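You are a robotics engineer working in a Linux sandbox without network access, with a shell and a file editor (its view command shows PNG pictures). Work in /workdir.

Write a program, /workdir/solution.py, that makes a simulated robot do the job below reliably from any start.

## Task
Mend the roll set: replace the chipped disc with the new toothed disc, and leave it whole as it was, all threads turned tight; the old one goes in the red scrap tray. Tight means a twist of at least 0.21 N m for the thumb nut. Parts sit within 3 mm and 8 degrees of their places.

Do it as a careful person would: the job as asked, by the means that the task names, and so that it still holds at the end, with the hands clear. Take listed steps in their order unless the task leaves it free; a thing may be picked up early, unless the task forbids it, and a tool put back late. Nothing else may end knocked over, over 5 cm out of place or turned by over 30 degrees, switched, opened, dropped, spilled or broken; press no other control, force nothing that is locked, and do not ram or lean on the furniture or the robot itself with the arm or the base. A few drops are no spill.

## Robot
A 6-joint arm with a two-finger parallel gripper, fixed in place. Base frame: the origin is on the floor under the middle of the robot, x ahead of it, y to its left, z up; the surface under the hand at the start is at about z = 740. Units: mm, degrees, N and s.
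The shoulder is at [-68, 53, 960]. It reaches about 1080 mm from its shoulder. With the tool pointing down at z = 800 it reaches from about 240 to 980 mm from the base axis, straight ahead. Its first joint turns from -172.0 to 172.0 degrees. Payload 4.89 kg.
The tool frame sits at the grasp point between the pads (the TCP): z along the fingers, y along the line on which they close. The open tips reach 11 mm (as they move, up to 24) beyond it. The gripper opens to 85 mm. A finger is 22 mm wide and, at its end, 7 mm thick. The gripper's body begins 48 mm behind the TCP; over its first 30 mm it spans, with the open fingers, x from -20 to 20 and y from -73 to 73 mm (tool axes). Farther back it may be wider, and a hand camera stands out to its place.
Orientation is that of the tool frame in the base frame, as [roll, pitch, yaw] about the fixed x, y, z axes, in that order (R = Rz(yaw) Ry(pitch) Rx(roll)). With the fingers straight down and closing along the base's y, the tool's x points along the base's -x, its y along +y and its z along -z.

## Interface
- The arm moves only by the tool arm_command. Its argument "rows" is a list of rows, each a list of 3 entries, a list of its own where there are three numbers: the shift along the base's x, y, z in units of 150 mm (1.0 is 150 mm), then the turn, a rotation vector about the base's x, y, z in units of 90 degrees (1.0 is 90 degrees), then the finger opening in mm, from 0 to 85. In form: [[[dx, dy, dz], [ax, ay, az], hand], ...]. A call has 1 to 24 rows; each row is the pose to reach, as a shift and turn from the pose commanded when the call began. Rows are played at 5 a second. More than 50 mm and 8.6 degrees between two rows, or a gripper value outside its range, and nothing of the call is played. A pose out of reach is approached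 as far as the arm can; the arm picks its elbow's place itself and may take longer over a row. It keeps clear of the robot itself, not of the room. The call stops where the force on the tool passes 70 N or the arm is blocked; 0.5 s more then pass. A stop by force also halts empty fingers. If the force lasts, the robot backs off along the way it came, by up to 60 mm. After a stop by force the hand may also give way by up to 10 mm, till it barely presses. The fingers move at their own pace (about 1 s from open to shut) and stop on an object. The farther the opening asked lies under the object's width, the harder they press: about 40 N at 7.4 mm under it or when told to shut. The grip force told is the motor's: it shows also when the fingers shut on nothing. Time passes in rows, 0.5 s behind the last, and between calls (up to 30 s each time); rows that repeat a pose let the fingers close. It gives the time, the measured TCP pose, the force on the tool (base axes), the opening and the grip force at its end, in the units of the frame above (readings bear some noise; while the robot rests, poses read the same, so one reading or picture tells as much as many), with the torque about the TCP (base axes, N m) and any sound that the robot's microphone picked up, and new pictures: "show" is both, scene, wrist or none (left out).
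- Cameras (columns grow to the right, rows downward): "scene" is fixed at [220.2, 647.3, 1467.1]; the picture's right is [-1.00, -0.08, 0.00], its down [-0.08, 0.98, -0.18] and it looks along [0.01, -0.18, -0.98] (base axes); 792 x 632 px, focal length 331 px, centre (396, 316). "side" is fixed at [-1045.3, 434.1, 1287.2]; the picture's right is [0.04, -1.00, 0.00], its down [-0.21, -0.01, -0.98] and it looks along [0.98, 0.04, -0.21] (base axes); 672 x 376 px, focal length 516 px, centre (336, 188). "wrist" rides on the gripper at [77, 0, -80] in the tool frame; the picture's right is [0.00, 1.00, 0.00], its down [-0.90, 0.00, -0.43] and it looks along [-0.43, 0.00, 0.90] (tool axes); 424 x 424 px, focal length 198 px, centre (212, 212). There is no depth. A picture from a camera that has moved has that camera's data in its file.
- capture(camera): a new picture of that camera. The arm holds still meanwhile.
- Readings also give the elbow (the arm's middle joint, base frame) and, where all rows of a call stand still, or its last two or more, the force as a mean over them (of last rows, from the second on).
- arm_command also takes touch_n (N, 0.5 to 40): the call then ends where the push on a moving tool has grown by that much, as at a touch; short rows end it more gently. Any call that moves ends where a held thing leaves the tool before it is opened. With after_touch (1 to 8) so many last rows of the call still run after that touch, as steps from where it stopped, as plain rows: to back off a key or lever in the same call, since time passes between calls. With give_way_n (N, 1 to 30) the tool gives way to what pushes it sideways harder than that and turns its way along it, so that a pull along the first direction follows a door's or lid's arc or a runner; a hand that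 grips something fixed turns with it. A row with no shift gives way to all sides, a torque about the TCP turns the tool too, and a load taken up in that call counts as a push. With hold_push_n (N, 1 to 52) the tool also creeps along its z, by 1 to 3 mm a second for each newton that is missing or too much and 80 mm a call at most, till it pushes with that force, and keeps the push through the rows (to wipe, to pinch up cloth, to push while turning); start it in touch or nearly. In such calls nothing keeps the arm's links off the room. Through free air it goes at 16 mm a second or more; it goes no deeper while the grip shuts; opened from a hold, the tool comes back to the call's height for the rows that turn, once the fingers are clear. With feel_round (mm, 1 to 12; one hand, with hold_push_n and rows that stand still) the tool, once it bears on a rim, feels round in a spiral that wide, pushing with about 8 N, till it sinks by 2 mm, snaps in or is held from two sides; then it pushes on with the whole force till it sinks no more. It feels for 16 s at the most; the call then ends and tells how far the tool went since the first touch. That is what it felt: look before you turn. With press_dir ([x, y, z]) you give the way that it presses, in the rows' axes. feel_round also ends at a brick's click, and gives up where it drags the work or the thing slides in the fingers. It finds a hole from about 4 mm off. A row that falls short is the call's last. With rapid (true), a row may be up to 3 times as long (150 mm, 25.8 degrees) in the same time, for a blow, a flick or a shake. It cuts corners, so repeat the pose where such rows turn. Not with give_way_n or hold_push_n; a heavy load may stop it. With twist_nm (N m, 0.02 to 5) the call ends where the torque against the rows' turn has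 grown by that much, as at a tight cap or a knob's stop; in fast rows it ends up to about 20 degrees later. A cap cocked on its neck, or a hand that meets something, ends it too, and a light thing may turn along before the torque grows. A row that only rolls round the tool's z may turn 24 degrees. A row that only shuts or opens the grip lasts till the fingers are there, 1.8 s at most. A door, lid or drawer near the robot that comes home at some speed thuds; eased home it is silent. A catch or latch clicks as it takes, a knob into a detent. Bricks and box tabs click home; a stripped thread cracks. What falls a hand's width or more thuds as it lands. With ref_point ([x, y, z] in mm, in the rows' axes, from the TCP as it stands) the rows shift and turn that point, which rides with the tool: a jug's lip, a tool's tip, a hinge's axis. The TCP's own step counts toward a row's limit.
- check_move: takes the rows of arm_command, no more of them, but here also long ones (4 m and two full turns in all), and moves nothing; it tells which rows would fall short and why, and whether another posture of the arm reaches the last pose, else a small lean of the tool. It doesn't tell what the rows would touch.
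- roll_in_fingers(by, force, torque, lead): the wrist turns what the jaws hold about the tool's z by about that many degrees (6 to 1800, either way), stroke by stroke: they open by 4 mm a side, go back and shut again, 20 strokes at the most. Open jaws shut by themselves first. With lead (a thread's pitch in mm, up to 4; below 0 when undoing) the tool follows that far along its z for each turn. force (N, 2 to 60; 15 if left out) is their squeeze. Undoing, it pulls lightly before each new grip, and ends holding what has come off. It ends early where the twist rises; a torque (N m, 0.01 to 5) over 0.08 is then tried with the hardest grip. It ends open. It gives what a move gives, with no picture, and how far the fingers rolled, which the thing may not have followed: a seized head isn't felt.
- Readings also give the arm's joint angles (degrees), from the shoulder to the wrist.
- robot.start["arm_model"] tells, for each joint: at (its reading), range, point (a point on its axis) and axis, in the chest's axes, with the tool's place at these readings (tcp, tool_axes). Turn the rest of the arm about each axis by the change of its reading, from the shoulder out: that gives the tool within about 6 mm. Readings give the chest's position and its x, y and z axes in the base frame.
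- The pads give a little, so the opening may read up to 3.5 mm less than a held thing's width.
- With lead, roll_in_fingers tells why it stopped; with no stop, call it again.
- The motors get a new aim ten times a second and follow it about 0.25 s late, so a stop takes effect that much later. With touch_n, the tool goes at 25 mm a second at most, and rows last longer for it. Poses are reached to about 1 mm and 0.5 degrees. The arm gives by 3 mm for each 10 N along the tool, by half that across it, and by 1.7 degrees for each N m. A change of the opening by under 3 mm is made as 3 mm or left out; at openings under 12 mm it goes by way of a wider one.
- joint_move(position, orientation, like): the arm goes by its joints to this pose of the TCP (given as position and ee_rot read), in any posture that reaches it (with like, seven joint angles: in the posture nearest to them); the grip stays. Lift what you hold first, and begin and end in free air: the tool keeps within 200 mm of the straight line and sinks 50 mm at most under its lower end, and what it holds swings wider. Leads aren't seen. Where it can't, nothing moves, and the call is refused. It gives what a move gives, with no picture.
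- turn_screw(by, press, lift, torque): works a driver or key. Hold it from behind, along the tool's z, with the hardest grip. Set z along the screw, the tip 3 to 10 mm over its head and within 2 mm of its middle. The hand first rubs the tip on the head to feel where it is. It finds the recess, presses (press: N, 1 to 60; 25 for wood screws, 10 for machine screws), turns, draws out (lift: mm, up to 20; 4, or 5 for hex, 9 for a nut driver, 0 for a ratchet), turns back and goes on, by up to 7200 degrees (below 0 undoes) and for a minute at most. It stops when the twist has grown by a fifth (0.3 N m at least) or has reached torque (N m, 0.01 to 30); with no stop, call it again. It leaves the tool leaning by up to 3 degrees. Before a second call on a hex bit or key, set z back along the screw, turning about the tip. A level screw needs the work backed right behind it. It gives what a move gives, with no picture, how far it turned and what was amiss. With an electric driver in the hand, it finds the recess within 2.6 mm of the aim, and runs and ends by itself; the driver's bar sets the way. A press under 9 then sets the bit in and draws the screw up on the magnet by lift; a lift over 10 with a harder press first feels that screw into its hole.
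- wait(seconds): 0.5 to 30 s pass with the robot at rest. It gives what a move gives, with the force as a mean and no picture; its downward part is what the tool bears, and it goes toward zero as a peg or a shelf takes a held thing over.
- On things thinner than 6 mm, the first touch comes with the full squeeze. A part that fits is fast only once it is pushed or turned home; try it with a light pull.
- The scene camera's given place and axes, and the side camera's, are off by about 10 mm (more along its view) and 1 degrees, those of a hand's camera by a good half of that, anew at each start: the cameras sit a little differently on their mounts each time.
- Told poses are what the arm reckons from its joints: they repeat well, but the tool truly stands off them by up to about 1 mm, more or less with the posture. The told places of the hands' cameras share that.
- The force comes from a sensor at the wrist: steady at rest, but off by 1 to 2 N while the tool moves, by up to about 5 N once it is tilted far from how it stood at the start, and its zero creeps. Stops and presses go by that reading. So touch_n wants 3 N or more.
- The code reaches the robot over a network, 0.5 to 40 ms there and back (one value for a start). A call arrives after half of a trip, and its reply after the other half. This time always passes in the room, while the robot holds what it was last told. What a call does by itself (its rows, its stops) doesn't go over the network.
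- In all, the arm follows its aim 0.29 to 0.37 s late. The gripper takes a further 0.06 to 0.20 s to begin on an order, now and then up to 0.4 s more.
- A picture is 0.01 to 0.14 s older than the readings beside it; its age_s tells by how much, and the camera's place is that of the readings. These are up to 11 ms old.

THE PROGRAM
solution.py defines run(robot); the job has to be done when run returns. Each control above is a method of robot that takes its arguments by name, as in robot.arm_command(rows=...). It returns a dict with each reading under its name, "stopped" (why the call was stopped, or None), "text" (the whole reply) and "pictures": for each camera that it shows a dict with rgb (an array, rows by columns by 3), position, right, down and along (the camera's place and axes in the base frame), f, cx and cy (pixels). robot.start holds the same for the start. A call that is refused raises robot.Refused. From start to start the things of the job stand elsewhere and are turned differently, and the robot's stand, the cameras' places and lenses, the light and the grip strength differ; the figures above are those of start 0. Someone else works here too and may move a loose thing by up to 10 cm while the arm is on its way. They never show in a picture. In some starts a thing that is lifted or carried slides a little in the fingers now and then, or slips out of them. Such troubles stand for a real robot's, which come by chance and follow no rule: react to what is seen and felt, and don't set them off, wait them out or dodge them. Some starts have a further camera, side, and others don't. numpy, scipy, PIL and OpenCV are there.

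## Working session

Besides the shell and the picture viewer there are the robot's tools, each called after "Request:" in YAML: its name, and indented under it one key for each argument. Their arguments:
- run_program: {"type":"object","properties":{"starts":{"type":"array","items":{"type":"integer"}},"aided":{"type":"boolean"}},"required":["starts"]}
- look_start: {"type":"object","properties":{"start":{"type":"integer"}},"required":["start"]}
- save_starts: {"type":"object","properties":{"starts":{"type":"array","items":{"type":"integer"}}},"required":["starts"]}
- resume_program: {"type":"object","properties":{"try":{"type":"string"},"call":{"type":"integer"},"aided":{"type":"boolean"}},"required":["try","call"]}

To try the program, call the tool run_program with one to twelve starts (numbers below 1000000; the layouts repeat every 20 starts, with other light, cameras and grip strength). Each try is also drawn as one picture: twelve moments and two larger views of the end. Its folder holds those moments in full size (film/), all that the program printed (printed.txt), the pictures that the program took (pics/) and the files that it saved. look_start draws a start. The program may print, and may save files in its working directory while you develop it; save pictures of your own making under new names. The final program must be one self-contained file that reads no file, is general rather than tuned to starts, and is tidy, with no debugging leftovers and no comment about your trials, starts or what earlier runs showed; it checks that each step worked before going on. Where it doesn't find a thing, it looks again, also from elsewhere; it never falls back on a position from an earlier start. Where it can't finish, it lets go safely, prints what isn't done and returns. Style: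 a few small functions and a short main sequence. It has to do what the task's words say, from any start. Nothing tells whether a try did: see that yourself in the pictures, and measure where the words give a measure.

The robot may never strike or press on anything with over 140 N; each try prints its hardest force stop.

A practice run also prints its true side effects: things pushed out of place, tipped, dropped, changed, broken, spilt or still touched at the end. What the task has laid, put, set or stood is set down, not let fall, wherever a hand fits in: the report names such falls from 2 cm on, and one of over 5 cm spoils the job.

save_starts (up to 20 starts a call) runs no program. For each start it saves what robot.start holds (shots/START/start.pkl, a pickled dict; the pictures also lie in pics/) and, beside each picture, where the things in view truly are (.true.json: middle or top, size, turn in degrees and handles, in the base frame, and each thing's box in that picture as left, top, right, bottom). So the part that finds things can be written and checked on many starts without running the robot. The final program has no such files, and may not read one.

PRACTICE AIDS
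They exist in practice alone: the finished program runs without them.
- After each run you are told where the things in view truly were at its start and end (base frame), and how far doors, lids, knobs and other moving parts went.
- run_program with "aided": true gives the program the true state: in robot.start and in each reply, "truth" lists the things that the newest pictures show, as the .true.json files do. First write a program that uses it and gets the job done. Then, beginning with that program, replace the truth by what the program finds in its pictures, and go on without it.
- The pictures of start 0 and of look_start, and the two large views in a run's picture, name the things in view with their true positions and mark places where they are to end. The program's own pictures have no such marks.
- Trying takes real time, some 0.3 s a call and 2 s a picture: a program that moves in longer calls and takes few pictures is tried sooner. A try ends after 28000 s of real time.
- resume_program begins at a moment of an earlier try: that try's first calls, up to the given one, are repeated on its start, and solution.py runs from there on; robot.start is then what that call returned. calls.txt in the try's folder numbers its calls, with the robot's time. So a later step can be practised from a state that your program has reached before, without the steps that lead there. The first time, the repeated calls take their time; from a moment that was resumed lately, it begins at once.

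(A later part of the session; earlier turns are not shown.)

```bash
cd /workdir && cat dev/p3_job.py
```

```text
# ---------------------------------------------------------------- finding things

class Bench:
    """The arm, the table and what is known of the things on it."""

    def __init__(self, robot):
        self.arm, self.table = Arm(robot), Table(View(robot.start['pictures']['scene']))
        self.calibrated, self.best_fit = False, 0.6
        self.covers = [Thing('hand crank', CRANK, rigid(-20, 0, 83, rz=-90), 104),
                       Thing('left thumb nut', NUT, rigid(-76, 0, 67), 80),
                       Thing('right thumb nut', NUT, rigid(76, 0, 67), 80),
                       Thing('bearing plate', PLATE, rigid(0, 0, 57), 104),
                       Thing('upper disc', DISC, rigid(-20, 0, 46), 104),
                       Thing('spacing collar', COLLAR, rigid(20, 0, 46, rz=10), 82)]
        self.chipped = Thing('chipped disc', CHIPPED, rigid(20, 0, 36, rz=10), 82)
        self.new = Thing('new disc', DISC, self.chipped.seat, 82, seated=False)
        self.parts = [*self.covers, self.chipped, self.new]
        self.frame = Thing('roll frame', frame_kind(self.parts), seated=False)
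        self.tray = Thing('scrap tray', TRAY, seated=False)

    def set_seated(self, part, seated):
        part.seated = seated
        self.frame.kind = frame_kind(self.parts)

    def others(self, thing):
        return [other for other in (self.frame, self.tray, *self.parts)
                if other is not thing and not other.seated and other.pose is not None]

    def level(self, point):
        """The height of the surface at a point: the frame's base, the table or the tray's floor."""
        return BASE if self.frame.way(point) == 0 else TABLE + 4 * (norm(point - self.tray.pose[:2, 3]) < 60)

    def room(self, points, thing):
        """The way from points to anything but bare table and this thing."""
        return np.min([self.table.read(self.table.room, points), *[other.way(points) for other in self.others(thing)]], 0)

    def in_the_way(self, tool, opening, part):
        """How many points of things other than the part lie in the open hand's way down to a pose."""
        points = [apply(other.pose, np.vstack([other.kind.shape.points[::4], other.kind.face])) for other in self.others(part)]
        return hidden(apply(inv(tool), np.vstack(points)), np.array([0, 0, 1e5]), hand_solids(opening), -2.5).sum()

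    def least_height(self, tool):
        """How low the TCP may go at a pose, with room under the hand and the held part."""
        part = self.arm.part
        points = np.vstack([apply(tool, HAND_CORNERS), apply(tool @ self.arm.hold, part.kind.shape.points[::5])])
        tops = [np.where(self.table.read(self.table.room, points) < 15, 104, 4)]
        tops += [(other.way(points) < 15) * other.kind.shape.points[:, 2].max() for other in self.others(part)]
        return tool[2, 3] + (TABLE + np.max(tops, 0) + 12 - points[:, 2]).max()


def settle(bench, view, kind, guess):
    """The best fit from a guess. Until the camera is calibrated, the thing's distance is left open."""
    if kind.period == 60:
        pose, _ = fit(kind.shape, guess, [view])
        turn = bore_yaw(view, apply(pose, [0, 0, 10])) - yaw_of(pose)
        return fit(kind.shape, pose @ rigid(rz=min(kind.twins, key=lambda twin: abs(wrap(turn - twin, 60)))), [view])
    starts = [guess @ rigid(rz=turn) for turn in kind.twins]
    if bench.calibrated:
        return max((fit(kind.shape, start, [view]) for start in starts), key=quality_of)
    sight = (view.camera - guess)[:3, 3]
    starts = [rigid(*share * sight) @ start for start in starts for share in (-0.03, 0, 0.03)]
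    return max((fit(kind.shape, start, [view], (0, 1, 2, 5)) for start in starts), key=quality_of)


def perched(view, kind, guess):
    """The fit of a part that leans on something, as a level pose. It counts for less than that of one lying flat."""
    sight = (view.camera - guess)[:3, 3]
    pose, quality = fit(kind.shape, rigid(*5 * sight / sight[2]) @ guess, [view], range(6))
    return rigid(*pose[:3, 3], rz=yaw_of(pose)), 0.8 * quality * (0.87 < pose[2, 2] < 0.995 and 1 < pose[2, 3] - TABLE < 15)


def plausible(bench, view, thing, kind, pose):
    """Whether a pose is amid bare table or flat on the frame's base, and shows the thing's colour.

    A part is not in or behind another thing. Reflections and shade change colours, so they count for less where the
    thing was last seen.
    """
    table, place, others = bench.table, pose[:2, 3], bench.others(thing) if thing in bench.parts else []
    beneath = [bench.frame] if pose[2, 3] > BASE - 0.5 and abs(kind.shape.rest[2, 2]) > 0.5 else []
    around = apply(pose, ring(32 if thing.dropped else kind.shape.radius + 12, 0))
    known = np.any([table.read(table.bare, around), *[other.way(around) < 20 for other in others]], 0)
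    return (known.mean() > (0.85 if thing.dropped else 0.25) and table.read(table.depth, place) > 0
            and looks_like(view, kind, pose, 2 if thing.pose is not None and apart(thing.pose, pose) < 5 else 1)
            and [other for other in others if other.way(place) < 4] == beneath
            and not any(other.hides(apply(pose, kind.face), view) for other in others))


def sightings(bench, view, thing, kind, guesses):
    """The fits (pose, quality, kind) from those guesses that settle on the thing in a view."""
    if thing in bench.parts:
        guesses = [at_height(guess, bench.level(guess[:2, 3])) for guess in guesses]
    fits = [(*settle(bench, view, kind, guess), kind) for guess in guesses]
    fits += [(*perched(view, kind, guess), kind) for guess in guesses if thing.dropped and kind is thing.upright]
    return [each for each in fits if each[1] > kind.fair * bench.best_fit and plausible(bench, view, thing, kind, each[0])]


def spot(bench, views, thing, radius=130):
    """Updates where and how a thing lies from its best fit in some views. Returns whether it was seen."""
    known, found = thing.pose is not None, []
    for view, kind in product(views, [thing.upright, *thing.upright.fallen] if thing.dropped else [thing.kind]):
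        fits = sightings(bench, view, thing, kind, [thing.pose] if known else [])
        if not any(quality_of(each) > 0.83 * bench.best_fit for each in fits + found * (not thing.dropped)):
            areas = [((thing.pose if known else view.tool)[:2, 3], radius, TABLE)]
            for area in areas + ([(bench.frame.pose[:2, 3], 105, BASE)] if thing.dropped else []):
                guesses = [g for g in scan(view, kind.shape, kind.period, *area) if plausible(bench, view, thing, kind, g)]
                fits += sightings(bench, view, thing, kind, guesses[:6])
        found += fits
    if found:
        pose, _, thing.kind = max(found, key=quality_of)
        turn = yaw_of(thing.pose) - yaw_of(pose) if known else 0
        thing.pose = pose @ rigid(rz=turn - wrap(turn, 180 if thing is bench.frame else thing.kind.period))
    return bool(found)


def overviews(bench, radius):
    """Maps the table from high on an arc round the robot: all round from its middle, then out to its ends."""
    arc = ARM_AXIS + polar(radius, np.arange(-150, 150))
    station, gaps, views = arc[bench.table.margin(arc).argmax()], np.inf, []
    for turn in (65, -65):
        bench.table.add(bench.arm.look(upright(station, SURVEY, bearing(station) + 180 + turn)))
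    while len(views) < 6:
        views.append(bench.arm.look(upright(station, SURVEY)))
        bench.table.add(views[-1])
        gaps = np.minimum(gaps, norm(arc - station, axis=1))
        unseen = np.where(bench.table.margin(arc) > 20, gaps, 0)
        if unseen.max() < (110 if len(views) > 2 else 40):
            break
        station = arc[unseen.argmax()]
    return views


def search(bench, thing):
    """Looks for a thing from high up: round its last place first, then over all the table."""
    if thing.pose is not None:
        place = thing.pose[:2, 3]
        near = ARM_AXIS + polar(np.clip(norm(place - ARM_AXIS) - 30, 420, 780), bearing(place))
        for turn in (0, 50, -50):
            if spot(bench, [bench.arm.look(upright(near, 1020, bearing(near) + 180 + turn))], thing, 250):
                return
    last, thing.pose = thing.pose, None
    for radius in SURVEY_RADII:
        if spot(bench, overviews(bench, radius), thing, 550):
            return
    thing.pose = last
    raise Stuck(f'the {thing.name} is nowhere to be seen')


def approach(bench, thing, stance):
    """Brings the tool to stance(), which depends on the thing's pose, and sees the thing from there."""
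    for _ in range(5):
        goal = stance()
        view = bench.arm.look(goal)
        if not spot(bench, [view], thing):
            search(bench, thing)
        elif apart(goal, stance()) < 20:
            return view
    raise (Stuck if thing in bench.parts else Setback)(f'the {thing.name} is not seen from close by')


def calibrate(bench):
    """Measures how the camera truly sits on the hand and where the frame stands, from views round the frame."""
    arm, frame, shape = bench.arm, bench.frame, bench.frame.kind.shape
    views, matches = [], []
    for x, y, z, yaw in (0, -20, 230, -90), (-70, -10, 190, -90), (70, -10, 190, -90), (10, -40, 180, 0), (-10, -40, 180, 180):
        view = approach(bench, frame, lambda: within_roll(at_height(frame.pose @ upright((x, y), 0, yaw), TABLE + z)))
        pose, _ = fit(shape, frame.pose, [view], range(6))
        views.append(view)
        matches.append(match_edges(view, shape, pose, 2))
    pose, _ = adjust(at_height(frame.pose, TABLE), views, matches, 5, FLAT, cameras=True)
    pose, quality = fit(shape, pose, views, cameras=True)
    singles = [fit(shape, pose, [view]) for view in views]
    if quality < 0.42 or any(each[1] < 0.7 * quality or apart(each[0], pose) > 1.5 for each in singles):
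        raise Setback('the views of the frame do not agree')
    arm.mount = inv(views[0].tool) @ views[0].camera
    frame.pose, bench.best_fit, bench.calibrated = pose, quality, True


def survey(bench, radius):
    """Maps the table, calibrates the camera and finds the frame, the tray and the new disc."""
    views, bench.frame.pose = overviews(bench, radius), None
    for thing in (bench.frame, bench.tray, bench.new):
        if not spot(bench, views, thing, 550):
            search(bench, thing)
        if thing is bench.frame:
            calibrate(bench)
            for view in views:
                view.camera = view.tool @ bench.arm.mount
    bench.table.omit(bench.tray)
    bench.table.omit(bench.new)


def over_seat(bench, part, back=0):
    """The tool's pose high over a part's seat, or some way back from there towards the frame's front."""
    return at_height(rigid(*-back * bench.frame.pose[:3, 1]) @ seat_grip(bench, part), TRAVEL)


def visit(bench, part, back=0):
    """Sees the frame from over a part's seat. Its measured pose is kept unless that seat has clearly moved."""
    frame, measured = bench.frame, bench.frame.pose
    view = approach(bench, frame, lambda: over_seat(bench, part, back))
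    if apart(measured @ part.seat, frame.pose @ part.seat) < 1.8 and abs(wrap(yaw_of(measured) - yaw_of(frame.pose))) < 0.8:
        frame.pose = measured
    return view


def on_seat(bench, view, part):
    """Whether a view shows the part on its seat, or a nut anywhere on its thread."""
    seat = bench.frame.pose @ part.seat
    starts = [raised(seat, height) for height in ((0, THREAD) if part.kind is NUT else (0,))]
    fits = [fit(part.kind.shape, start, [view], (2, 5), (2, 1.5, 1.5)) for start in starts]
    return any(quality > (0.45 if looks_like(view, part.kind, pose) else 0.76) * bench.best_fit
               for start, (pose, quality) in zip(starts, fits) if abs(pose[2, 3] - start[2, 3]) < 4)


def seen_on_seat(bench, part):
    """Looks for a part on its seat, from further places too if it is taken to be there."""
    return any(on_seat(bench, visit(bench, part, back), part) for back in ((0, 45, 90) if part.seated else (0,)))


# ---------------------------------------------------------------- taking and setting down

def within_roll(pose):
    roll = wrist_roll(pose)
    return pose @ rigid(rz=np.clip(roll, -ROLL_LIMIT, ROLL_LIMIT) - roll)


def within_reach(pose):
    """The pose, leaning outward as far as the arm's reach asks for it."""
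    for lean in range(0, 37, 4):
        leaning = raised(pose, lean / 5) @ rigid(ry=-lean)
        if in_reach(at_height(leaning, TRAVEL)):
            break
    return leaning


def table_grip(bench, part):
    """The best grip on a loose part with room for the hand: the tool's pose, and the part's kind and pose in that grip."""
    def merit(grip):
        tool, kind, _ = grip
        camera, fingers = apply(tool, [80, 0, 0]), apply(tool, [[0, side * (kind.width / 2 + 15), 0] for side in (-1, 1)])
        return (min(bench.room(camera, part), 50) + 4 * min(bench.frame.way(camera), 10)
                + 3 * min(bench.room(fingers, part).min(), 20) - 0.2 * abs(wrist_roll(tool) + 12) - 3000 * tool[2, 2]
                - 300 * np.log1p(bench.in_the_way(tool, kind.width + 12, part)) - 200 * (kind is not part.kind))
    ways = [(part.kind, part.pose), *[(kind, part.pose @ inv(kind.shape.rest)) for kind in part.kind.aloft]]
    return max(((within_reach(within_roll(pose @ upright((0, 0), kind.height, turn))), kind, pose)
                for kind, pose in ways for turn in range(0, 360, kind.period)), key=merit)


def seat_grip(bench, part):
    """The tool's pose with the part on its seat; the camera stands off the frame's right end if the wrist allows."""
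    grip = inv(bench.arm.hold) if bench.arm.part else upright((0, 0), part.kind.height, 0)
    grips = [bench.frame.pose @ part.seat @ rigid(rz=turn) @ grip for turn in range(0, 360, part.kind.period)]

    def cost(tool):
        turn = wrap(yaw_of(tool) - yaw_of(bench.frame.pose))
        return abs(wrap(turn, 180)) + 0.1 * abs(turn) + 1000 * (abs(wrist_roll(tool)) > ROLL_LIMIT + 8)
    return min(grips, key=cost)


def reach_down(arm, goal, leeway=1.5):
    """Lines up with a goal, from high up if the hand has to turn, and goes down to it feeling for obstacles."""
    if norm(turn_of(inv(arm.aim) @ goal)) > 20:
        arm.travel(at_height(goal, TRAVEL))
    arm.move(at_height(goal, arm.aim[2, 3]))
    if arm.lower(goal, step=4) > leeway:
        raise Setback('the fingers met something on their way down')


def look_closely(bench, part):
    """Sees a loose part from above, and again from just over its grip."""
    approach(bench, part, lambda: at_height(table_grip(bench, part)[0], TRAVEL))
    (goal, kind, _), seen = table_grip(bench, part), part.pose
    bench.arm.opening = kind.width + 12
    for height in 35, 90:
        reach_down(bench.arm, raised(goal, height))
        if spot(bench, [bench.arm.look()], part) and apart(seen, part.pose) < 8:
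            return
    raise Setback('it is no longer where it was')


def pick_loose(bench, part):
    """Takes a part off the table and measures how it lies in the fingers."""
    arm = bench.arm
    look_closely(bench, part)
    goal, part.kind, part.pose = table_grip(bench, part)
    arm.opening = part.kind.width + 12
    reach_down(arm, goal, 12 if part.kind in part.upright.aloft else 1.5)
    arm.close_on(part)
    view = arm.look()
    pose, quality = settle(bench, view, part.kind, part.pose)
    part.dropped = part.kind is not part.upright or pose[2, 3] > TABLE + 0.5 or quality < part.kind.fair * bench.best_fit
    arm.part, arm.hold = part, inv(view.tool) @ (part.pose if part.dropped else pose)
    if part.dropped and part.kind is part.upright:
        raise Setback('it does not lie square in the fingers')


def pick_seated(bench, part):
    """Takes a part off the frame; a nut is undone first."""
    arm = bench.arm
    if not seen_on_seat(bench, part):
        raise Setback('it is not seen on its seat')
    goal = seat_grip(bench, part)
    if part.kind is NUT:
        goal = goal @ rigid(rz=ROLL_LIMIT - wrist_roll(goal))
    arm.travel(raised(goal, 22))
    reach_down(arm, goal)
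    if part.kind is NUT:
        unscrew(arm, part)
    else:
        arm.close_on(part)
    arm.part, arm.hold = part, inv(upright((0, 0), part.kind.height, 0))
    bench.set_seated(part, False)
    gripped = arm.aim
    if arm.lower(at_height(gripped, TABLE + part.entry + part.kind.height + 5), 25, 4) < -3:
        arm.lower(gripped, 25)
        arm.part = None
        bench.set_seated(part, True)
        raise Setback('it sticks on the frame')


def carry(bench, goal, lowest=TABLE):
    """Takes the held part to a goal, as low as the things on the way allow, and turns it away from the frame."""
    arm = bench.arm
    near, far = sorted((arm.aim, goal), key=lambda pose: apart(pose, bench.frame.pose))
    corner = within_roll(at_height(rigid(*(far - near)[:3, 3]) @ near, TABLE))
    for end in corner, goal:
        poses = [arm.aim, *arm.path(at_height(end, arm.aim[2, 3]), 22)]
        least = np.array([max(bench.least_height(pose), lowest) for pose in poses])
        least[[0, -1]] = np.maximum(least[[0, -1]], [arm.aim[2, 3], end[2, 3]])
        rows = np.arange(len(poses))
        heights = (least - 40 * abs(rows - rows[:, None])).max(1)
        arm.go(arm.path(at_height(arm.aim, heights[0]), 30) + [*map(at_height, poses, heights)][1:])
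    arm.move(goal, 30)


def set_down(bench, point, yaw=None):
    """Lowers the held part onto a surface until it bears, lets go and looks at it."""
    arm = bench.arm
    part, hold = arm.part, arm.hold
    if yaw is None:
        yaw = bearing(point) + 180 + yaw_of(DOWN @ hold)
    part.pose = rigid(*point, bench.level(point), rz=yaw)
    goal = within_reach(part.pose @ inv(hold))
    carry(bench, raised(goal, 16))
    arm.lower(raised(goal, -8), 4)
    arm.release(part)
    return arm.look(at_height(arm.aim, TRAVEL))


def parking_place(bench, part):
    """A place with room round the part, near the frame but far from anything it could be taken for."""
    table, points = bench.table, Table.GRID[::2, ::2].reshape(-1, 2)
    reach = norm(points - ARM_AXIS, axis=1)
    points = points[(reach > 420) & (reach < 800) & (table.margin(points) > 0)]
    cost = norm(points - bench.frame.pose[:2, 3], axis=1) + 0.5 * norm(points - ARM_AXIS, axis=1)
    cost += 30 * (part.kind.shape.radius + 65 - bench.room(points, part)).clip(0)
    for other in bench.others(part):
        if other.kind is part.kind:
            cost += 5 * (230 - norm(points - other.pose[:2, 3], axis=1)).clip(0)
    return points[cost.argmin()]


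def roomy_place(bench, part):
    """The place with most room for a hand that leans far to the left of it and a little to the right."""
    points = ARM_AXIS + np.vstack([polar(radius, np.arange(-150, 150)) for radius in range(500, 760, 20)])
    left = polar(1, bearing(points) + 90)
    rooms = [bench.room(points, part), bench.room(points + 130 * left, part) + 30,
             bench.frame.way(points + 230 * left), bench.table.margin(points - 120 * left) + 80]
    return points[np.min(rooms, 0).argmax()]


def park(bench, part):
    if not spot(bench, [set_down(bench, parking_place(bench, part))], part):
        search(bench, part)


def stand_up(bench, part):
    """Sets a fallen part down where there is room, grips it aslant there and gives it a quarter turn."""
    arm, place = bench.arm, roomy_place(bench, part)
    if not spot(bench, [set_down(bench, place, yaw=bearing(place) - 90)], part, 40) or part.kind is part.upright:
        return
    tips = (-4, 0, 7.2) if part.kind is UPTURNED_NUT else (-1.5, 0, part.kind.width / 2 - 6.8)
    grip = part.pose @ rigid(*tips, ry=30) @ rigid(z=23.8) @ DOWN
    if abs(wrap(yaw_of(grip) - bearing(place) + 90)) > 45:
        return
    arm.travel(raised(grip, 40))
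    reach_down(arm, grip)
    arm.close_on(part)
    arm.move(raised(grip, 22), 10)
    arm.move(arm.aim @ rigid(ry=90))
    arm.lower(raised(arm.aim, -45), 4)
    arm.release(part)
    arm.move(raised(arm.aim, 70), 20)


def scrap(bench, part):
    """Brings the held part in just over the tray's wall, sees the tray from there and sets the part down in it."""
    tray, height = bench.tray, TABLE + 38 + part.kind.height
    carry(bench, within_reach(upright(tray.pose[:2, 3], height)), height)
    if not spot(bench, [bench.arm.look()], tray):
        search(bench, tray)
    view = set_down(bench, tray.pose[:2, 3])
    part.pose, quality = settle(bench, view, part.kind, part.pose)
    if quality < 0.3 * bench.best_fit:
        raise Setback('it is not seen in the tray')


# ---------------------------------------------------------------- threads

PITCH, THREAD = 1.25, 7.0
STROKE = 2 * ROLL_LIMIT
LEAD = PITCH * STROKE / 360
LEAST_TWIST, AIMED_TWIST = 0.26, 0.35


def unscrew(arm, nut):
    """Turns a nut stroke by stroke until it follows a light pull."""
    for stroke in range(1, 13):
        arm.close_on(nut)
        if arm.spin(STROKE, LEAD):
            raise Setback('the hand stopped while undoing it')
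        if stroke * LEAD > THREAD - 1:
            start, force = arm.aim, arm.reading['wrist_force'][2]
            arm.play([raised(start, 2)] * 2)
            if force - arm.reading['wrist_force'][2] < 2.5:
                return
            arm.play([start])
        arm.release(nut)
        arm.spin(-STROKE)
    raise Stuck(f'the {nut.name} does not come off')


def tighten(arm, zero, aim):
    """Turns on in small steps until the twist passes the aim or the fingers slip. Returns the twist."""
    highest = 0
    for _ in range(20):
        arm.spin(-1.5)
        twist = arm.reading['ft_torque'][2] - zero
        if twist > aim or twist < highest - 0.12:
            break
        highest = max(highest, twist)
    return twist


def screw_down(arm, nut, home):
    """Runs a nut down its thread and turns it tight; home is the TCP's place with the nut on its seat."""
    aim = AIMED_TWIST
    for stroke in range(16):
        left = max(THREAD - stroke * LEAD, 0)
        arm.release(nut)
        arm.spin(arm.reading['joint angles'][-1] + ROLL_LIMIT)
        arm.move(upright(home, home[2] + left, yaw_of(arm.aim)))
        zero = arm.reading['ft_torque'][2]
        arm.close_on(nut)
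        snug = arm.spin(-STROKE, -min(LEAD + 0.7, left), twist_nm=0.15)
        if snug and arm.reading['joint angles'][-1] < ROLL_LIMIT - 20:
            twist = tighten(arm, zero, aim)
            if twist <= aim:
                aim = max(aim - 0.025, LEAST_TWIST)
            elif left > 2 * LEAD:
                raise Setback('it binds on its thread')
            else:
                print(f'{nut.name}: tight at {twist:.2f} N m')
                return
    raise Setback('it does not turn tight')


# ---------------------------------------------------------------- fitting

def check_hold(bench, view):
    """Makes sure that the part still lies in the fingers as it was gripped."""
    kind, pose = bench.arm.part.kind, view.tool @ bench.arm.hold
    view.screens = view.screens[:1]
    now, quality = fit(kind.shape, pose, [view])
    swing = 0 if kind is NUT else np.radians(norm(turn_of(inv(pose) @ now))) * kind.shape.radius
    if quality < kind.fair * bench.best_fit or apart(now, pose) > 0.8 or swing > 1.3:
        raise Setback('it has slid in the fingers')


def insert(arm, goal):
    """Lowers the held part to its seat; where it catches, it feels for the way in."""
    for attempt in range(3):
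        if attempt:
            arm.play([arm.aim] * 2, hold_push_n=8, feel_round=3)
            goal = rigid(*(arm.aim - goal)[:2, 3]) @ goal
        if arm.lower(raised(goal, -4), 6) < 5.5:
            return
    raise Setback('it does not go onto its seat')


def install(bench, part):
    """Puts the held part on its seat; a nut is turned tight."""
    arm, frame = bench.arm, bench.frame
    if arm.hold[2, 2] > -0.999:
        raise Setback('it had to be taken with a leaning hand')
    back = 70 if part.kind is PLATE else 0
    carry(bench, over_seat(bench, part, back))
    check_hold(bench, visit(bench, part, back))
    goal = seat_grip(bench, part)
    arm.travel(raised(goal, part.entry - part.seat[2, 3] + 6))
    insert(arm, raised(goal, THREAD if part.kind is NUT else 0))
    bench.set_seated(part, True)
    if part.kind is NUT:
        screw_down(arm, part, apply(frame.pose @ part.seat, [0, 0, NUT.height]))
    arm.release(part)
    arm.travel(at_height(arm.aim, TRAVEL))


# ---------------------------------------------------------------- the job

def recover(bench, part):
    """After a setback: sets down a part that is still held, or else sees whether it sits on its seat."""
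    arm = bench.arm
    if arm.part:
        return park(bench, part)
    arm.release(part)
    part.kind = part.upright
    bench.set_seated(part, part.seated or on_seat(bench, arm.look(over_seat(bench, part)), part))
    seated = seen_on_seat(bench, part)
    if part.pose is None:
        part.pose, part.dropped = bench.frame.pose @ at_height(part.seat, 0), not seated
    bench.set_seated(part, seated)


def transfer(bench, part, put):
    """Takes a part from wherever it is and puts it, trying anew after a setback."""
    setbacks, upset = [], False
    for _ in range(14):
        try:
            if upset:
                recover(bench, part)
                upset = False
            bench.arm.opening = part.kind.width + 12
            (pick_seated if part.seated else pick_loose)(bench, part)
            if part.kind is part.upright:
                return put(bench, part)
            (stand_up if part.kind in part.upright.fallen else park)(bench, part)
        except Setback as setback:
            print(f'{part.name}: {setback}')
            setbacks, upset = [*setbacks, str(setback)], True
            if setbacks.count(str(setback)) == 7:
                break
    raise Stuck(f'the {part.name} could not be moved')


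def work(bench, steps):
    """Does the steps and strikes them off. A fallen part that can't be taken is tried again later, with less in the way."""
    put_off = []
    while steps:
        part, put = steps[0]
        try:
            transfer(bench, part, put)
        except Stuck as reason:
            if put is install or part.seated or bench.arm.part or part in put_off:
                raise
            print(f'{reason}; leaving it till later')
            put_off.append(part)
            steps.insert(len(steps) if put is scrap else steps.index((bench.new, install)), (part, put))
        steps.pop(0)


def prepare(bench):
    for radius in SURVEY_RADII:
        try:
            return survey(bench, radius)
        except Setback as setback:
            print(f'{setback}; looking again')
    raise Stuck('the things on the table could not be measured')


def inspect(bench):
    """Looks at the crank, the nuts and the plate once more."""
    for part in bench.covers[:4]:
        if not seen_on_seat(bench, part):
            print(f'The {part.name} is not seen on its seat.')


def withdraw(bench):
    """Sets down what is still held and lifts the open hand clear."""
    arm = bench.arm
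    with suppress(Setback, Stuck, arm.robot.Refused):
        if arm.part:
            set_down(bench, parking_place(bench, arm.part))
    with suppress(Setback, arm.robot.Refused):
        arm.part = None
        arm.grip(min(arm.reading['width'] + 11, 85))
        arm.move(at_height(arm.aim, 1000), 20)


def run(robot):
    bench = Bench(robot)
    steps = [*[(part, park) for part in bench.covers], (bench.chipped, scrap),
             *[(part, install) for part in (bench.new, *reversed(bench.covers))]]
    try:
        prepare(bench)
        work(bench, steps)
        inspect(bench)
    except (Setback, Stuck, robot.Refused) as reason:
        print(f'Stopped: {reason}. Not done:', ', '.join(f'{put.__name__} the {part.name}' for part, put in steps) or 'the last look')
    withdraw(bench)
```

```bash
cd /workdir && cat dev/p2_things.py; awk 'length>120 {print FILENAME": "FNR": "length}' solution.py
```

```text
def chroma(rgb):
    """Redness and yellowness as one complex number that doesn't depend on brightness."""
    logs = np.log(rgb + 4)
    return logs[..., 0] - logs[..., 1] + 1j * (logs[..., 1] - logs[..., 2])


# ---------------------------------------------------------------- the things

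@dataclass(eq=False)
class Kind:
    shape: Shape
    period: float        # it looks the same after this turn
    face: list           # points on its upper face
    colour: tuple        # that face's chroma, and how far it may be off
    width: float = 0     # between the fingers, which close along its y
    height: float = 0    # of the TCP over its bottom when it is gripped
    twins: tuple = (0,)  # turns after which it looks nearly the same, or the same but for its bore
    fair: float = 0.55   # the least fit that counts, as a share of the best that the camera gives
    fallen: tuple = ()   # the kinds that it becomes when it falls over
    aloft: tuple = ()    # the kinds that it is when it is gripped by what stands high on it


@dataclass(eq=False)
class Thing:
    name: str
    kind: Kind
    seat: np.ndarray = None  # its place in the frame
    entry: float = 0         # the height in the frame at which it clears its shafts or studs
    seated: bool = True
    pose: np.ndarray = None
    dropped: bool = False    # it may have fallen over

    def __post_init__(self):
        self.upright = self.kind

    def way(self, points):
        """How far points are from the box or the circle round it, or from the tray's wall, seen from above."""
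        local, corners = (points[..., :2] - self.pose[:2, 3]) @ self.pose[:2, :2], self.kind.shape.points[:, :2]
        outside = norm(local - local.clip(corners.min(0), corners.max(0)), axis=-1)
        if self.kind is TRAY:
            return np.maximum(outside, (corners.max(0) - 4 - abs(local)).min(-1))
        return np.maximum(outside, norm(local, axis=-1) - self.kind.shape.radius)

    def hides(self, points, view):
        """Whether most of some points lie behind it in a view."""
        eye = apply(inv(self.pose), view.camera[:3, 3])
        return hidden(apply(inv(self.pose), points), eye, self.kind.shape.solids, 0).mean() > 0.6


def lying(kind, rest, period=360):
    """A kind in a pose from which a turn about y, with its -x going down, leads towards upright."""
    core = apply(rest, np.multiply(kind.face, [1, 1, 0.5]))
    return Kind(Shape(*kind.shape.prisms, rest=rest), period, core, kind.colour, kind.width, 25.5, fair=0.68)


def held_high(kind, rest, period, width, height):
    """A kind as seen from another grip; rest is its pose under that grip."""
    return Kind(Shape(*kind.shape.prisms, rest=rest), period, apply(rest, kind.face), kind.colour, width, height)


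def on_edge(kind, spin=90, back=12.5):
    return rigid(-back, 0, kind.width / 2, ry=90) @ rigid(rz=spin)


def ring(radius, z):
    return [[x, y, z] for x, y in circle(2 * radius)]


TEETH = np.vstack([polar(np.array([20.1, 24.1, 24.1, 20.1]), tooth + np.array([-9, -4, 4, 9]))
                   for tooth in range(0, 360, 30)])
BORE = hexagon(14.4)
STUDS, SHAFTS = (-76, 76), (-20, 20)
STEEL, BLUE, BRASS = (0, 0.25), (-0.2 - 0.15j, 0.55), (0.1 + 0.8j, 0.58)
RED, RUST = (0.7 + 0.05j, 0.45), (0.6 + 0.55j, 0.5)

DISC = Kind(Shape((TEETH, 0, 10, BORE)), 60, ring(14, 10), STEEL, 48, 23, (0, 30))
CHIPPED = Kind(DISC.shape, 60, DISC.face, RUST, 48, 23, (0, 30))
COLLAR = Kind(Shape((circle(28), 0, 10, BORE)), 60, ring(11, 10), STEEL, 28, 25.3, range(0, 60, 2))
NUT = Kind(Shape((circle(19.5), 0, 4, circle(8)), (circle(30), 4, 14, circle(8))), 30, ring(9, 14), BRASS, 29.5, 25.5)
PLATE = Kind(Shape((box(184, 40), 0, 10, *[circle(8.2, x) for x in STUDS], *[circle(16.5, x) for x in SHAFTS]),
                   *[(circle(28.2, x), 10, 26, circle(16.5, x)) for x in SHAFTS]),
             180, [[x, y, 10] for x in (-60, -50, 50, 60) for y in (-12, 0, 12)], BLUE, 40, 24, fair=0.45)
CRANK = Kind(Shape((circle(27), 0, 18, hexagon(14.4, turn=30)), (box(56, 15.2, 38.3), 0, 5), (circle(16.4, 58), 6, 37)),
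             360, ring(11, 18), RED, 27, 29)
DISC.fallen, CHIPPED.fallen, COLLAR.fallen = ([lying(kind, on_edge(kind))] for kind in (DISC, CHIPPED, COLLAR))
UPTURNED_NUT = lying(NUT, rigid(z=14, ry=180), 30)
NUT.fallen = [lying(NUT, on_edge(NUT)), UPTURNED_NUT]
CRANK.fallen = [lying(CRANK, on_edge(CRANK, spin, 17.5)) for spin in (-84.8, 84.8)]
PLATE.aloft = [held_high(PLATE, rigid(rz=90), 180, 68, 29.5)]
CRANK.aloft = [held_high(CRANK, rigid(-58), 30, 16.4, 42)]
TRAY = Kind(Shape((box(130, 100, corner=12), 2, 24, box(122, 92, corner=9))), 180, ring(38, 4), RED, fair=0.45)
BARE_FRAME = [(box(198.6, 89), 0, 14.8), (hexagon(10, -20), 16, 104), (hexagon(10, 20, 10), 16, 82),
              *[(circle(16, x), 16, 57) for x in STUDS], *[(circle(6.3, x), 57, 80) for x in STUDS],
              *DISC.shape.placed(rigid(-20, 0, 26)), *COLLAR.shape.placed(rigid(-20, 0, 36)),
              *COLLAR.shape.placed(rigid(20, 0, 26, rz=10))]
FRAME_FACE = [[x, y, 16] for x in range(-90, 91, 15) for y in (-35, 35)]


def frame_kind(parts):
    """The frame with those parts that sit on it."""
    prisms = [prism for part in parts if part.seated for prism in part.kind.shape.placed(part.seat)]
    return Kind(Shape(*BARE_FRAME, *prisms), 360, FRAME_FACE, BLUE, twins=(0, 180), fair=0.6)


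def looks_like(view, kind, pose, leeway=1):
    """Whether enough of a thing's upper face is in view, and has its colour or glints."""
    face = apply(pose, kind.face)
    seen = view.sees(face)
    if seen.mean() < 0.25:
        return False
    rgb = np.median(view.colours(view.project(face[seen])[None])[0], 0)
    tint = chroma(rgb) / max(1, abs(chroma(rgb)))
    return rgb.min() > 200 or abs(tint - kind.colour[0]) < leeway * kind.colour[1]


class Table:
    """A map of the table top: its outline, and where the hand camera has shown it bare."""
    CELL = 5
    AXIS = np.arange(-1300, 1300, CELL)
    GRID = np.dstack(np.meshgrid(AXIS, AXIS))
    NEAR = abs(norm(GRID - ARM_AXIS, axis=2) - 650) < 250

    def __init__(self, scene):
        self.wood, _ = self.classify(scene, 2000)
        self.bare = np.zeros_like(self.wood)
        self.measure()

    def classify(self, view, distance):
        """The cells that show the warm colour which prevails within the arm's reach, and those free of edges."""
        image = cv2.blur(view.flat(self.GRID, TABLE), (2, 2))
        tints = chroma(image)
        seen = norm(self.GRID - view.camera[:2, 3], axis=2) < distance
        seen[seen] = view.sees_flat(self.GRID[seen][None], TABLE)[0]
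        near = tints[seen & self.NEAR]
        warm = near[abs(np.angle(near, deg=True) - 55) < 30]
        warm = warm[abs(warm) >= np.median(abs(warm))]
        ratio = tints / complex(np.median(warm.real), np.median(warm.imag))
        steps = ndimage.morphological_gradient(np.dstack([ratio.real, ratio.imag, np.log(image.mean(2) + 4)]), (3, 3, 1))
        masks = (ratio.real > 0.6) & (abs(np.angle(ratio)) < 0.4), steps.max(2) < 0.25
        return [ndimage.binary_opening(seen & mask, iterations=2) for mask in masks]

    def measure(self):
        """The outline is the hull of the wide patches of wood and glare that lie together, with only things between."""
        def inside(cells):
            return ndimage.distance_transform_edt(cells) * self.CELL
        wide = inside(self.wood | self.bare) > 50
        groups, _ = ndimage.label(inside(~wide) < 250)
        top = wide & (groups == np.bincount(groups[wide & self.NEAR]).argmax())
        hull = cv2.convexHull(np.argwhere(top)[:, ::-1].astype(np.int32))
        core = cv2.fillConvexPoly(np.zeros(top.shape, np.uint8), hull, 1) > 0
        self.room, self.depth = inside(self.bare), 45 + inside(core) - inside(~core)

    def add(self, view):
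        """Bare is the wood, and the glare into which it fades without an edge."""
        wood, smooth = self.classify(view, 800)
        self.bare |= ndimage.binary_closing(wood | ndimage.binary_propagation(wood & smooth, mask=smooth), iterations=3)
        self.measure()

    def omit(self, thing):
        """Counts the place of a thing as bare, since the thing is kept track of by itself."""
        self.bare |= ndimage.binary_fill_holes(thing.way(self.GRID) < 20)
        self.measure()

    def read(self, layer, points):
        """A layer's values at points: room is the way to anything that isn't bare, depth that to the table's edge."""
        cells = ((np.asarray(points)[..., :2] - self.AXIS[0]) / self.CELL).round().astype(int).clip(0, len(self.AXIS) - 1)
        return layer[cells[..., 1], cells[..., 0]]

    def margin(self, points):
        """How far the hand and the wrist's housing stay inside the table's edge with the tool over points."""
        heading = shoulder_angle(points)
        housing = points - polar(100, heading) + polar(225, heading - 90)
        return np.minimum(self.read(self.depth, points) - 115, self.read(self.depth, housing) - 45)


# ---------------------------------------------------------------- the arm

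TRAVEL, SURVEY = 900.0, 1130.0
SURVEY_RADII = (640, 760, 520)
ROLL_LIMIT = 160
DOWN = rigid(rx=180)
HAND_CORNERS = [[x, side * y, z] for x, y, z in ((0, 35, 22), (0, 55, -15), (0, 73, -48), (50, 30, -48), (95, 25, -55))
                for side in (-1, 1)]
HAND_CAMERA = rigid(77, 0, -80) @ rigid(ry=-25.48) @ rigid(rz=90)


class Setback(Exception):
    """A step went wrong in a way that a new try may mend."""


class Stuck(Exception):
    """The job can't be finished."""


def bearing(points):
    return np.degrees(np.arctan2(points[..., 1] - ARM_AXIS[1], points[..., 0] - ARM_AXIS[0]))


def shoulder_angle(points):
    return bearing(points) - np.degrees(np.arcsin(133 / norm(points - ARM_AXIS, axis=-1).clip(200)))


def upright(point, z, yaw=None):
    """The tool pointing down; its camera stands towards yaw, or else towards the robot."""
    return rigid(point[0], point[1], z, rz=bearing(point) + 180 if yaw is None else yaw) @ DOWN


def raised(pose, by):
    return rigid(z=by) @ pose


def at_height(pose, z):
    return raised(pose, z - pose[2, 3])


def wrist_roll(pose):
    """The angle of the last joint at a pose of the tool."""
    return wrap(shoulder_angle(pose[:2, 3]) - yaw_of(pose) + 180)


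def in_reach(pose):
    """Whether upper arm and forearm span the way from the shoulder to the wrist."""
    wrist = apply(pose, [0, 0, -242])
    return np.hypot((norm(wrist[:2] - ARM_AXIS) ** 2 - 133 ** 2) ** 0.5 - 100, wrist[2] - 960) < 803


class Arm:
    def __init__(self, robot):
        self.robot, self.reading = robot, robot.start
        self.aim, self.opening = self.measured(), 85.0
        self.mount = HAND_CAMERA
        self.part = self.hold = None  # what is held, and its pose in the tool frame
        self.balance = white_balance(robot.start['pictures']['wrist']['rgb'])

    def measured(self):
        pose = rigid(*self.reading['position'])
        pose[:3, :3] = Rotation.from_euler('xyz', self.reading['ee_rot'], degrees=True).as_matrix()
        return pose

    def row(self, pose):
        return [((pose - self.aim)[:3, 3] / 150).tolist(), (turn_of(pose @ inv(self.aim)) / 90).tolist(), self.opening]

    def play(self, poses, **options):
        """Goes through poses in one call. Returns why the call stopped, if it did."""
        self.reading = self.robot.arm_command(rows=[self.row(pose) for pose in poses], **options)
        stopped = self.reading['stopped']
        self.aim = self.measured() if stopped or 'hold_push_n' in options else poses[-1]
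        if self.part and abs(self.reading['width'] - self.part.kind.width) > 5:
            part, self.part = self.part, None
            part.pose, part.dropped = rigid(*self.aim[:2, 3], TABLE, rz=yaw_of(self.aim @ self.hold)), True
            raise Setback('it slipped from the fingers')
        return stopped

    def path(self, goal, step):
        """A straight way to a goal that keeps the last joint within its range."""
        start = self.aim
        spin = wrap(yaw_of(goal) - yaw_of(start))
        spin += 360 * round((self.reading['joint angles'][-1] - spin - wrist_roll(goal)) / 360)
        shift, tilt = (goal - start)[:3, 3], turn_of(inv(start) @ rigid(rz=-spin) @ goal)
        count = int(max(norm(shift) / step, (abs(spin) + norm(tilt)) / 8)) + 1
        poses = []
        for share in np.arange(1, count + 1) / count:
            pose = rigid(rz=share * spin) @ start @ rigid(0, 0, 0, *(share * tilt))
            pose[:3, 3] = start[:3, 3] + share * shift
            poses.append(pose)
        return poses

    def follow(self, poses, **options):
        for first in range(0, len(poses), 20):
            stopped = self.play(poses[first:first + 20], **options)
            if stopped:
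                return stopped

    def go(self, poses):
        stopped = self.follow(poses)
        if stopped:
            raise (Stuck if 'blocked' in stopped else Setback)(f'the arm met something on its way ({stopped})')

    def move(self, goal, step=45):
        self.go(self.path(goal, step))
        error = (self.measured() - goal)[:3, 3], turn_of(self.measured() @ inv(goal))
        self.aim = rigid(0, 0, 0, *(0.25 * error[1])) @ goal
        self.aim[:3, 3] = goal[:3, 3] + 0.25 * error[0]

    def lower(self, goal, force=5, step=2.5):
        """Goes down to a goal or to a touch. Returns the height that was left."""
        if self.follow(self.path(goal, step), touch_n=force):
            self.aim = at_height(goal, self.aim[2, 3])
        return self.reading['position'][2] - goal[2, 3]

    def travel(self, goal):
        """Rises clear of the work before it goes over to a goal."""
        height = max(TRAVEL, min(goal[2, 3], self.aim[2, 3]))
        if self.aim[2, 3] < height - 5:
            self.move(at_height(self.aim, height), 20)
        self.move(at_height(goal, max(height, goal[2, 3])))
        if goal[2, 3] < height - 1:
            self.move(goal)

    def grip(self, opening):
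        self.opening = float(opening)
        self.play([self.aim])

    def close_on(self, part):
        self.grip(part.kind.width - 10)
        if abs(self.reading['width'] - part.kind.width) > 3.5:
            raise Setback('the fingers did not close on it')

    def release(self, part):
        self.part = None
        self.grip(part.kind.width + 11)

    def spin(self, degrees, rise=0.0, **options):
        """Rolls the tool about its axis, anticlockwise as seen from above. Returns why it stopped, if it did."""
        shares = np.linspace(0, 1, int(abs(degrees) / 23) + 2)[1:]
        axis, start = -self.aim[:3, 2], self.aim
        rows = [[(axis * share * rise / 150).tolist(), (axis * share * degrees / 90).tolist(), self.opening] for share in shares]
        before = self.reading['joint angles'][-1]
        self.reading = self.robot.arm_command(rows=rows, **options)
        share = (before - self.reading['joint angles'][-1]) / degrees if self.reading['stopped'] else 1
        self.aim = start @ rigid(z=-share * rise, rz=-share * degrees)
        return self.reading['stopped']

    def look(self, place=None):
        """A view from the hand camera, after travelling to a place if one is given."""
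        if place is not None:
            self.travel(place)
        view = View(self.robot.capture(camera='wrist')['pictures']['wrist'], self.balance)
        view.tool = view.camera @ inv(HAND_CAMERA)
        view.tool[:3, 3] = self.reading['position']
        view.camera = view.tool @ self.mount
        view.screens.append((view.tool, hand_solids(self.reading['width'])))
        if self.part:
            view.screens.append((view.tool @ self.hold, self.part.kind.shape.solids))
        return view
solution.py: 319: 124
solution.py: 464: 121
solution.py: 492: 122
solution.py: 643: 129
solution.py: 698: 122
solution.py: 702: 127
solution.py: 732: 124
solution.py: 757: 123
solution.py: 768: 123
solution.py: 827: 127
solution.py: 864: 124
solution.py: 900: 123
solution.py: 903: 122
solution.py: 954: 121
solution.py: 1210: 124
solution.py: 1262: 134
```

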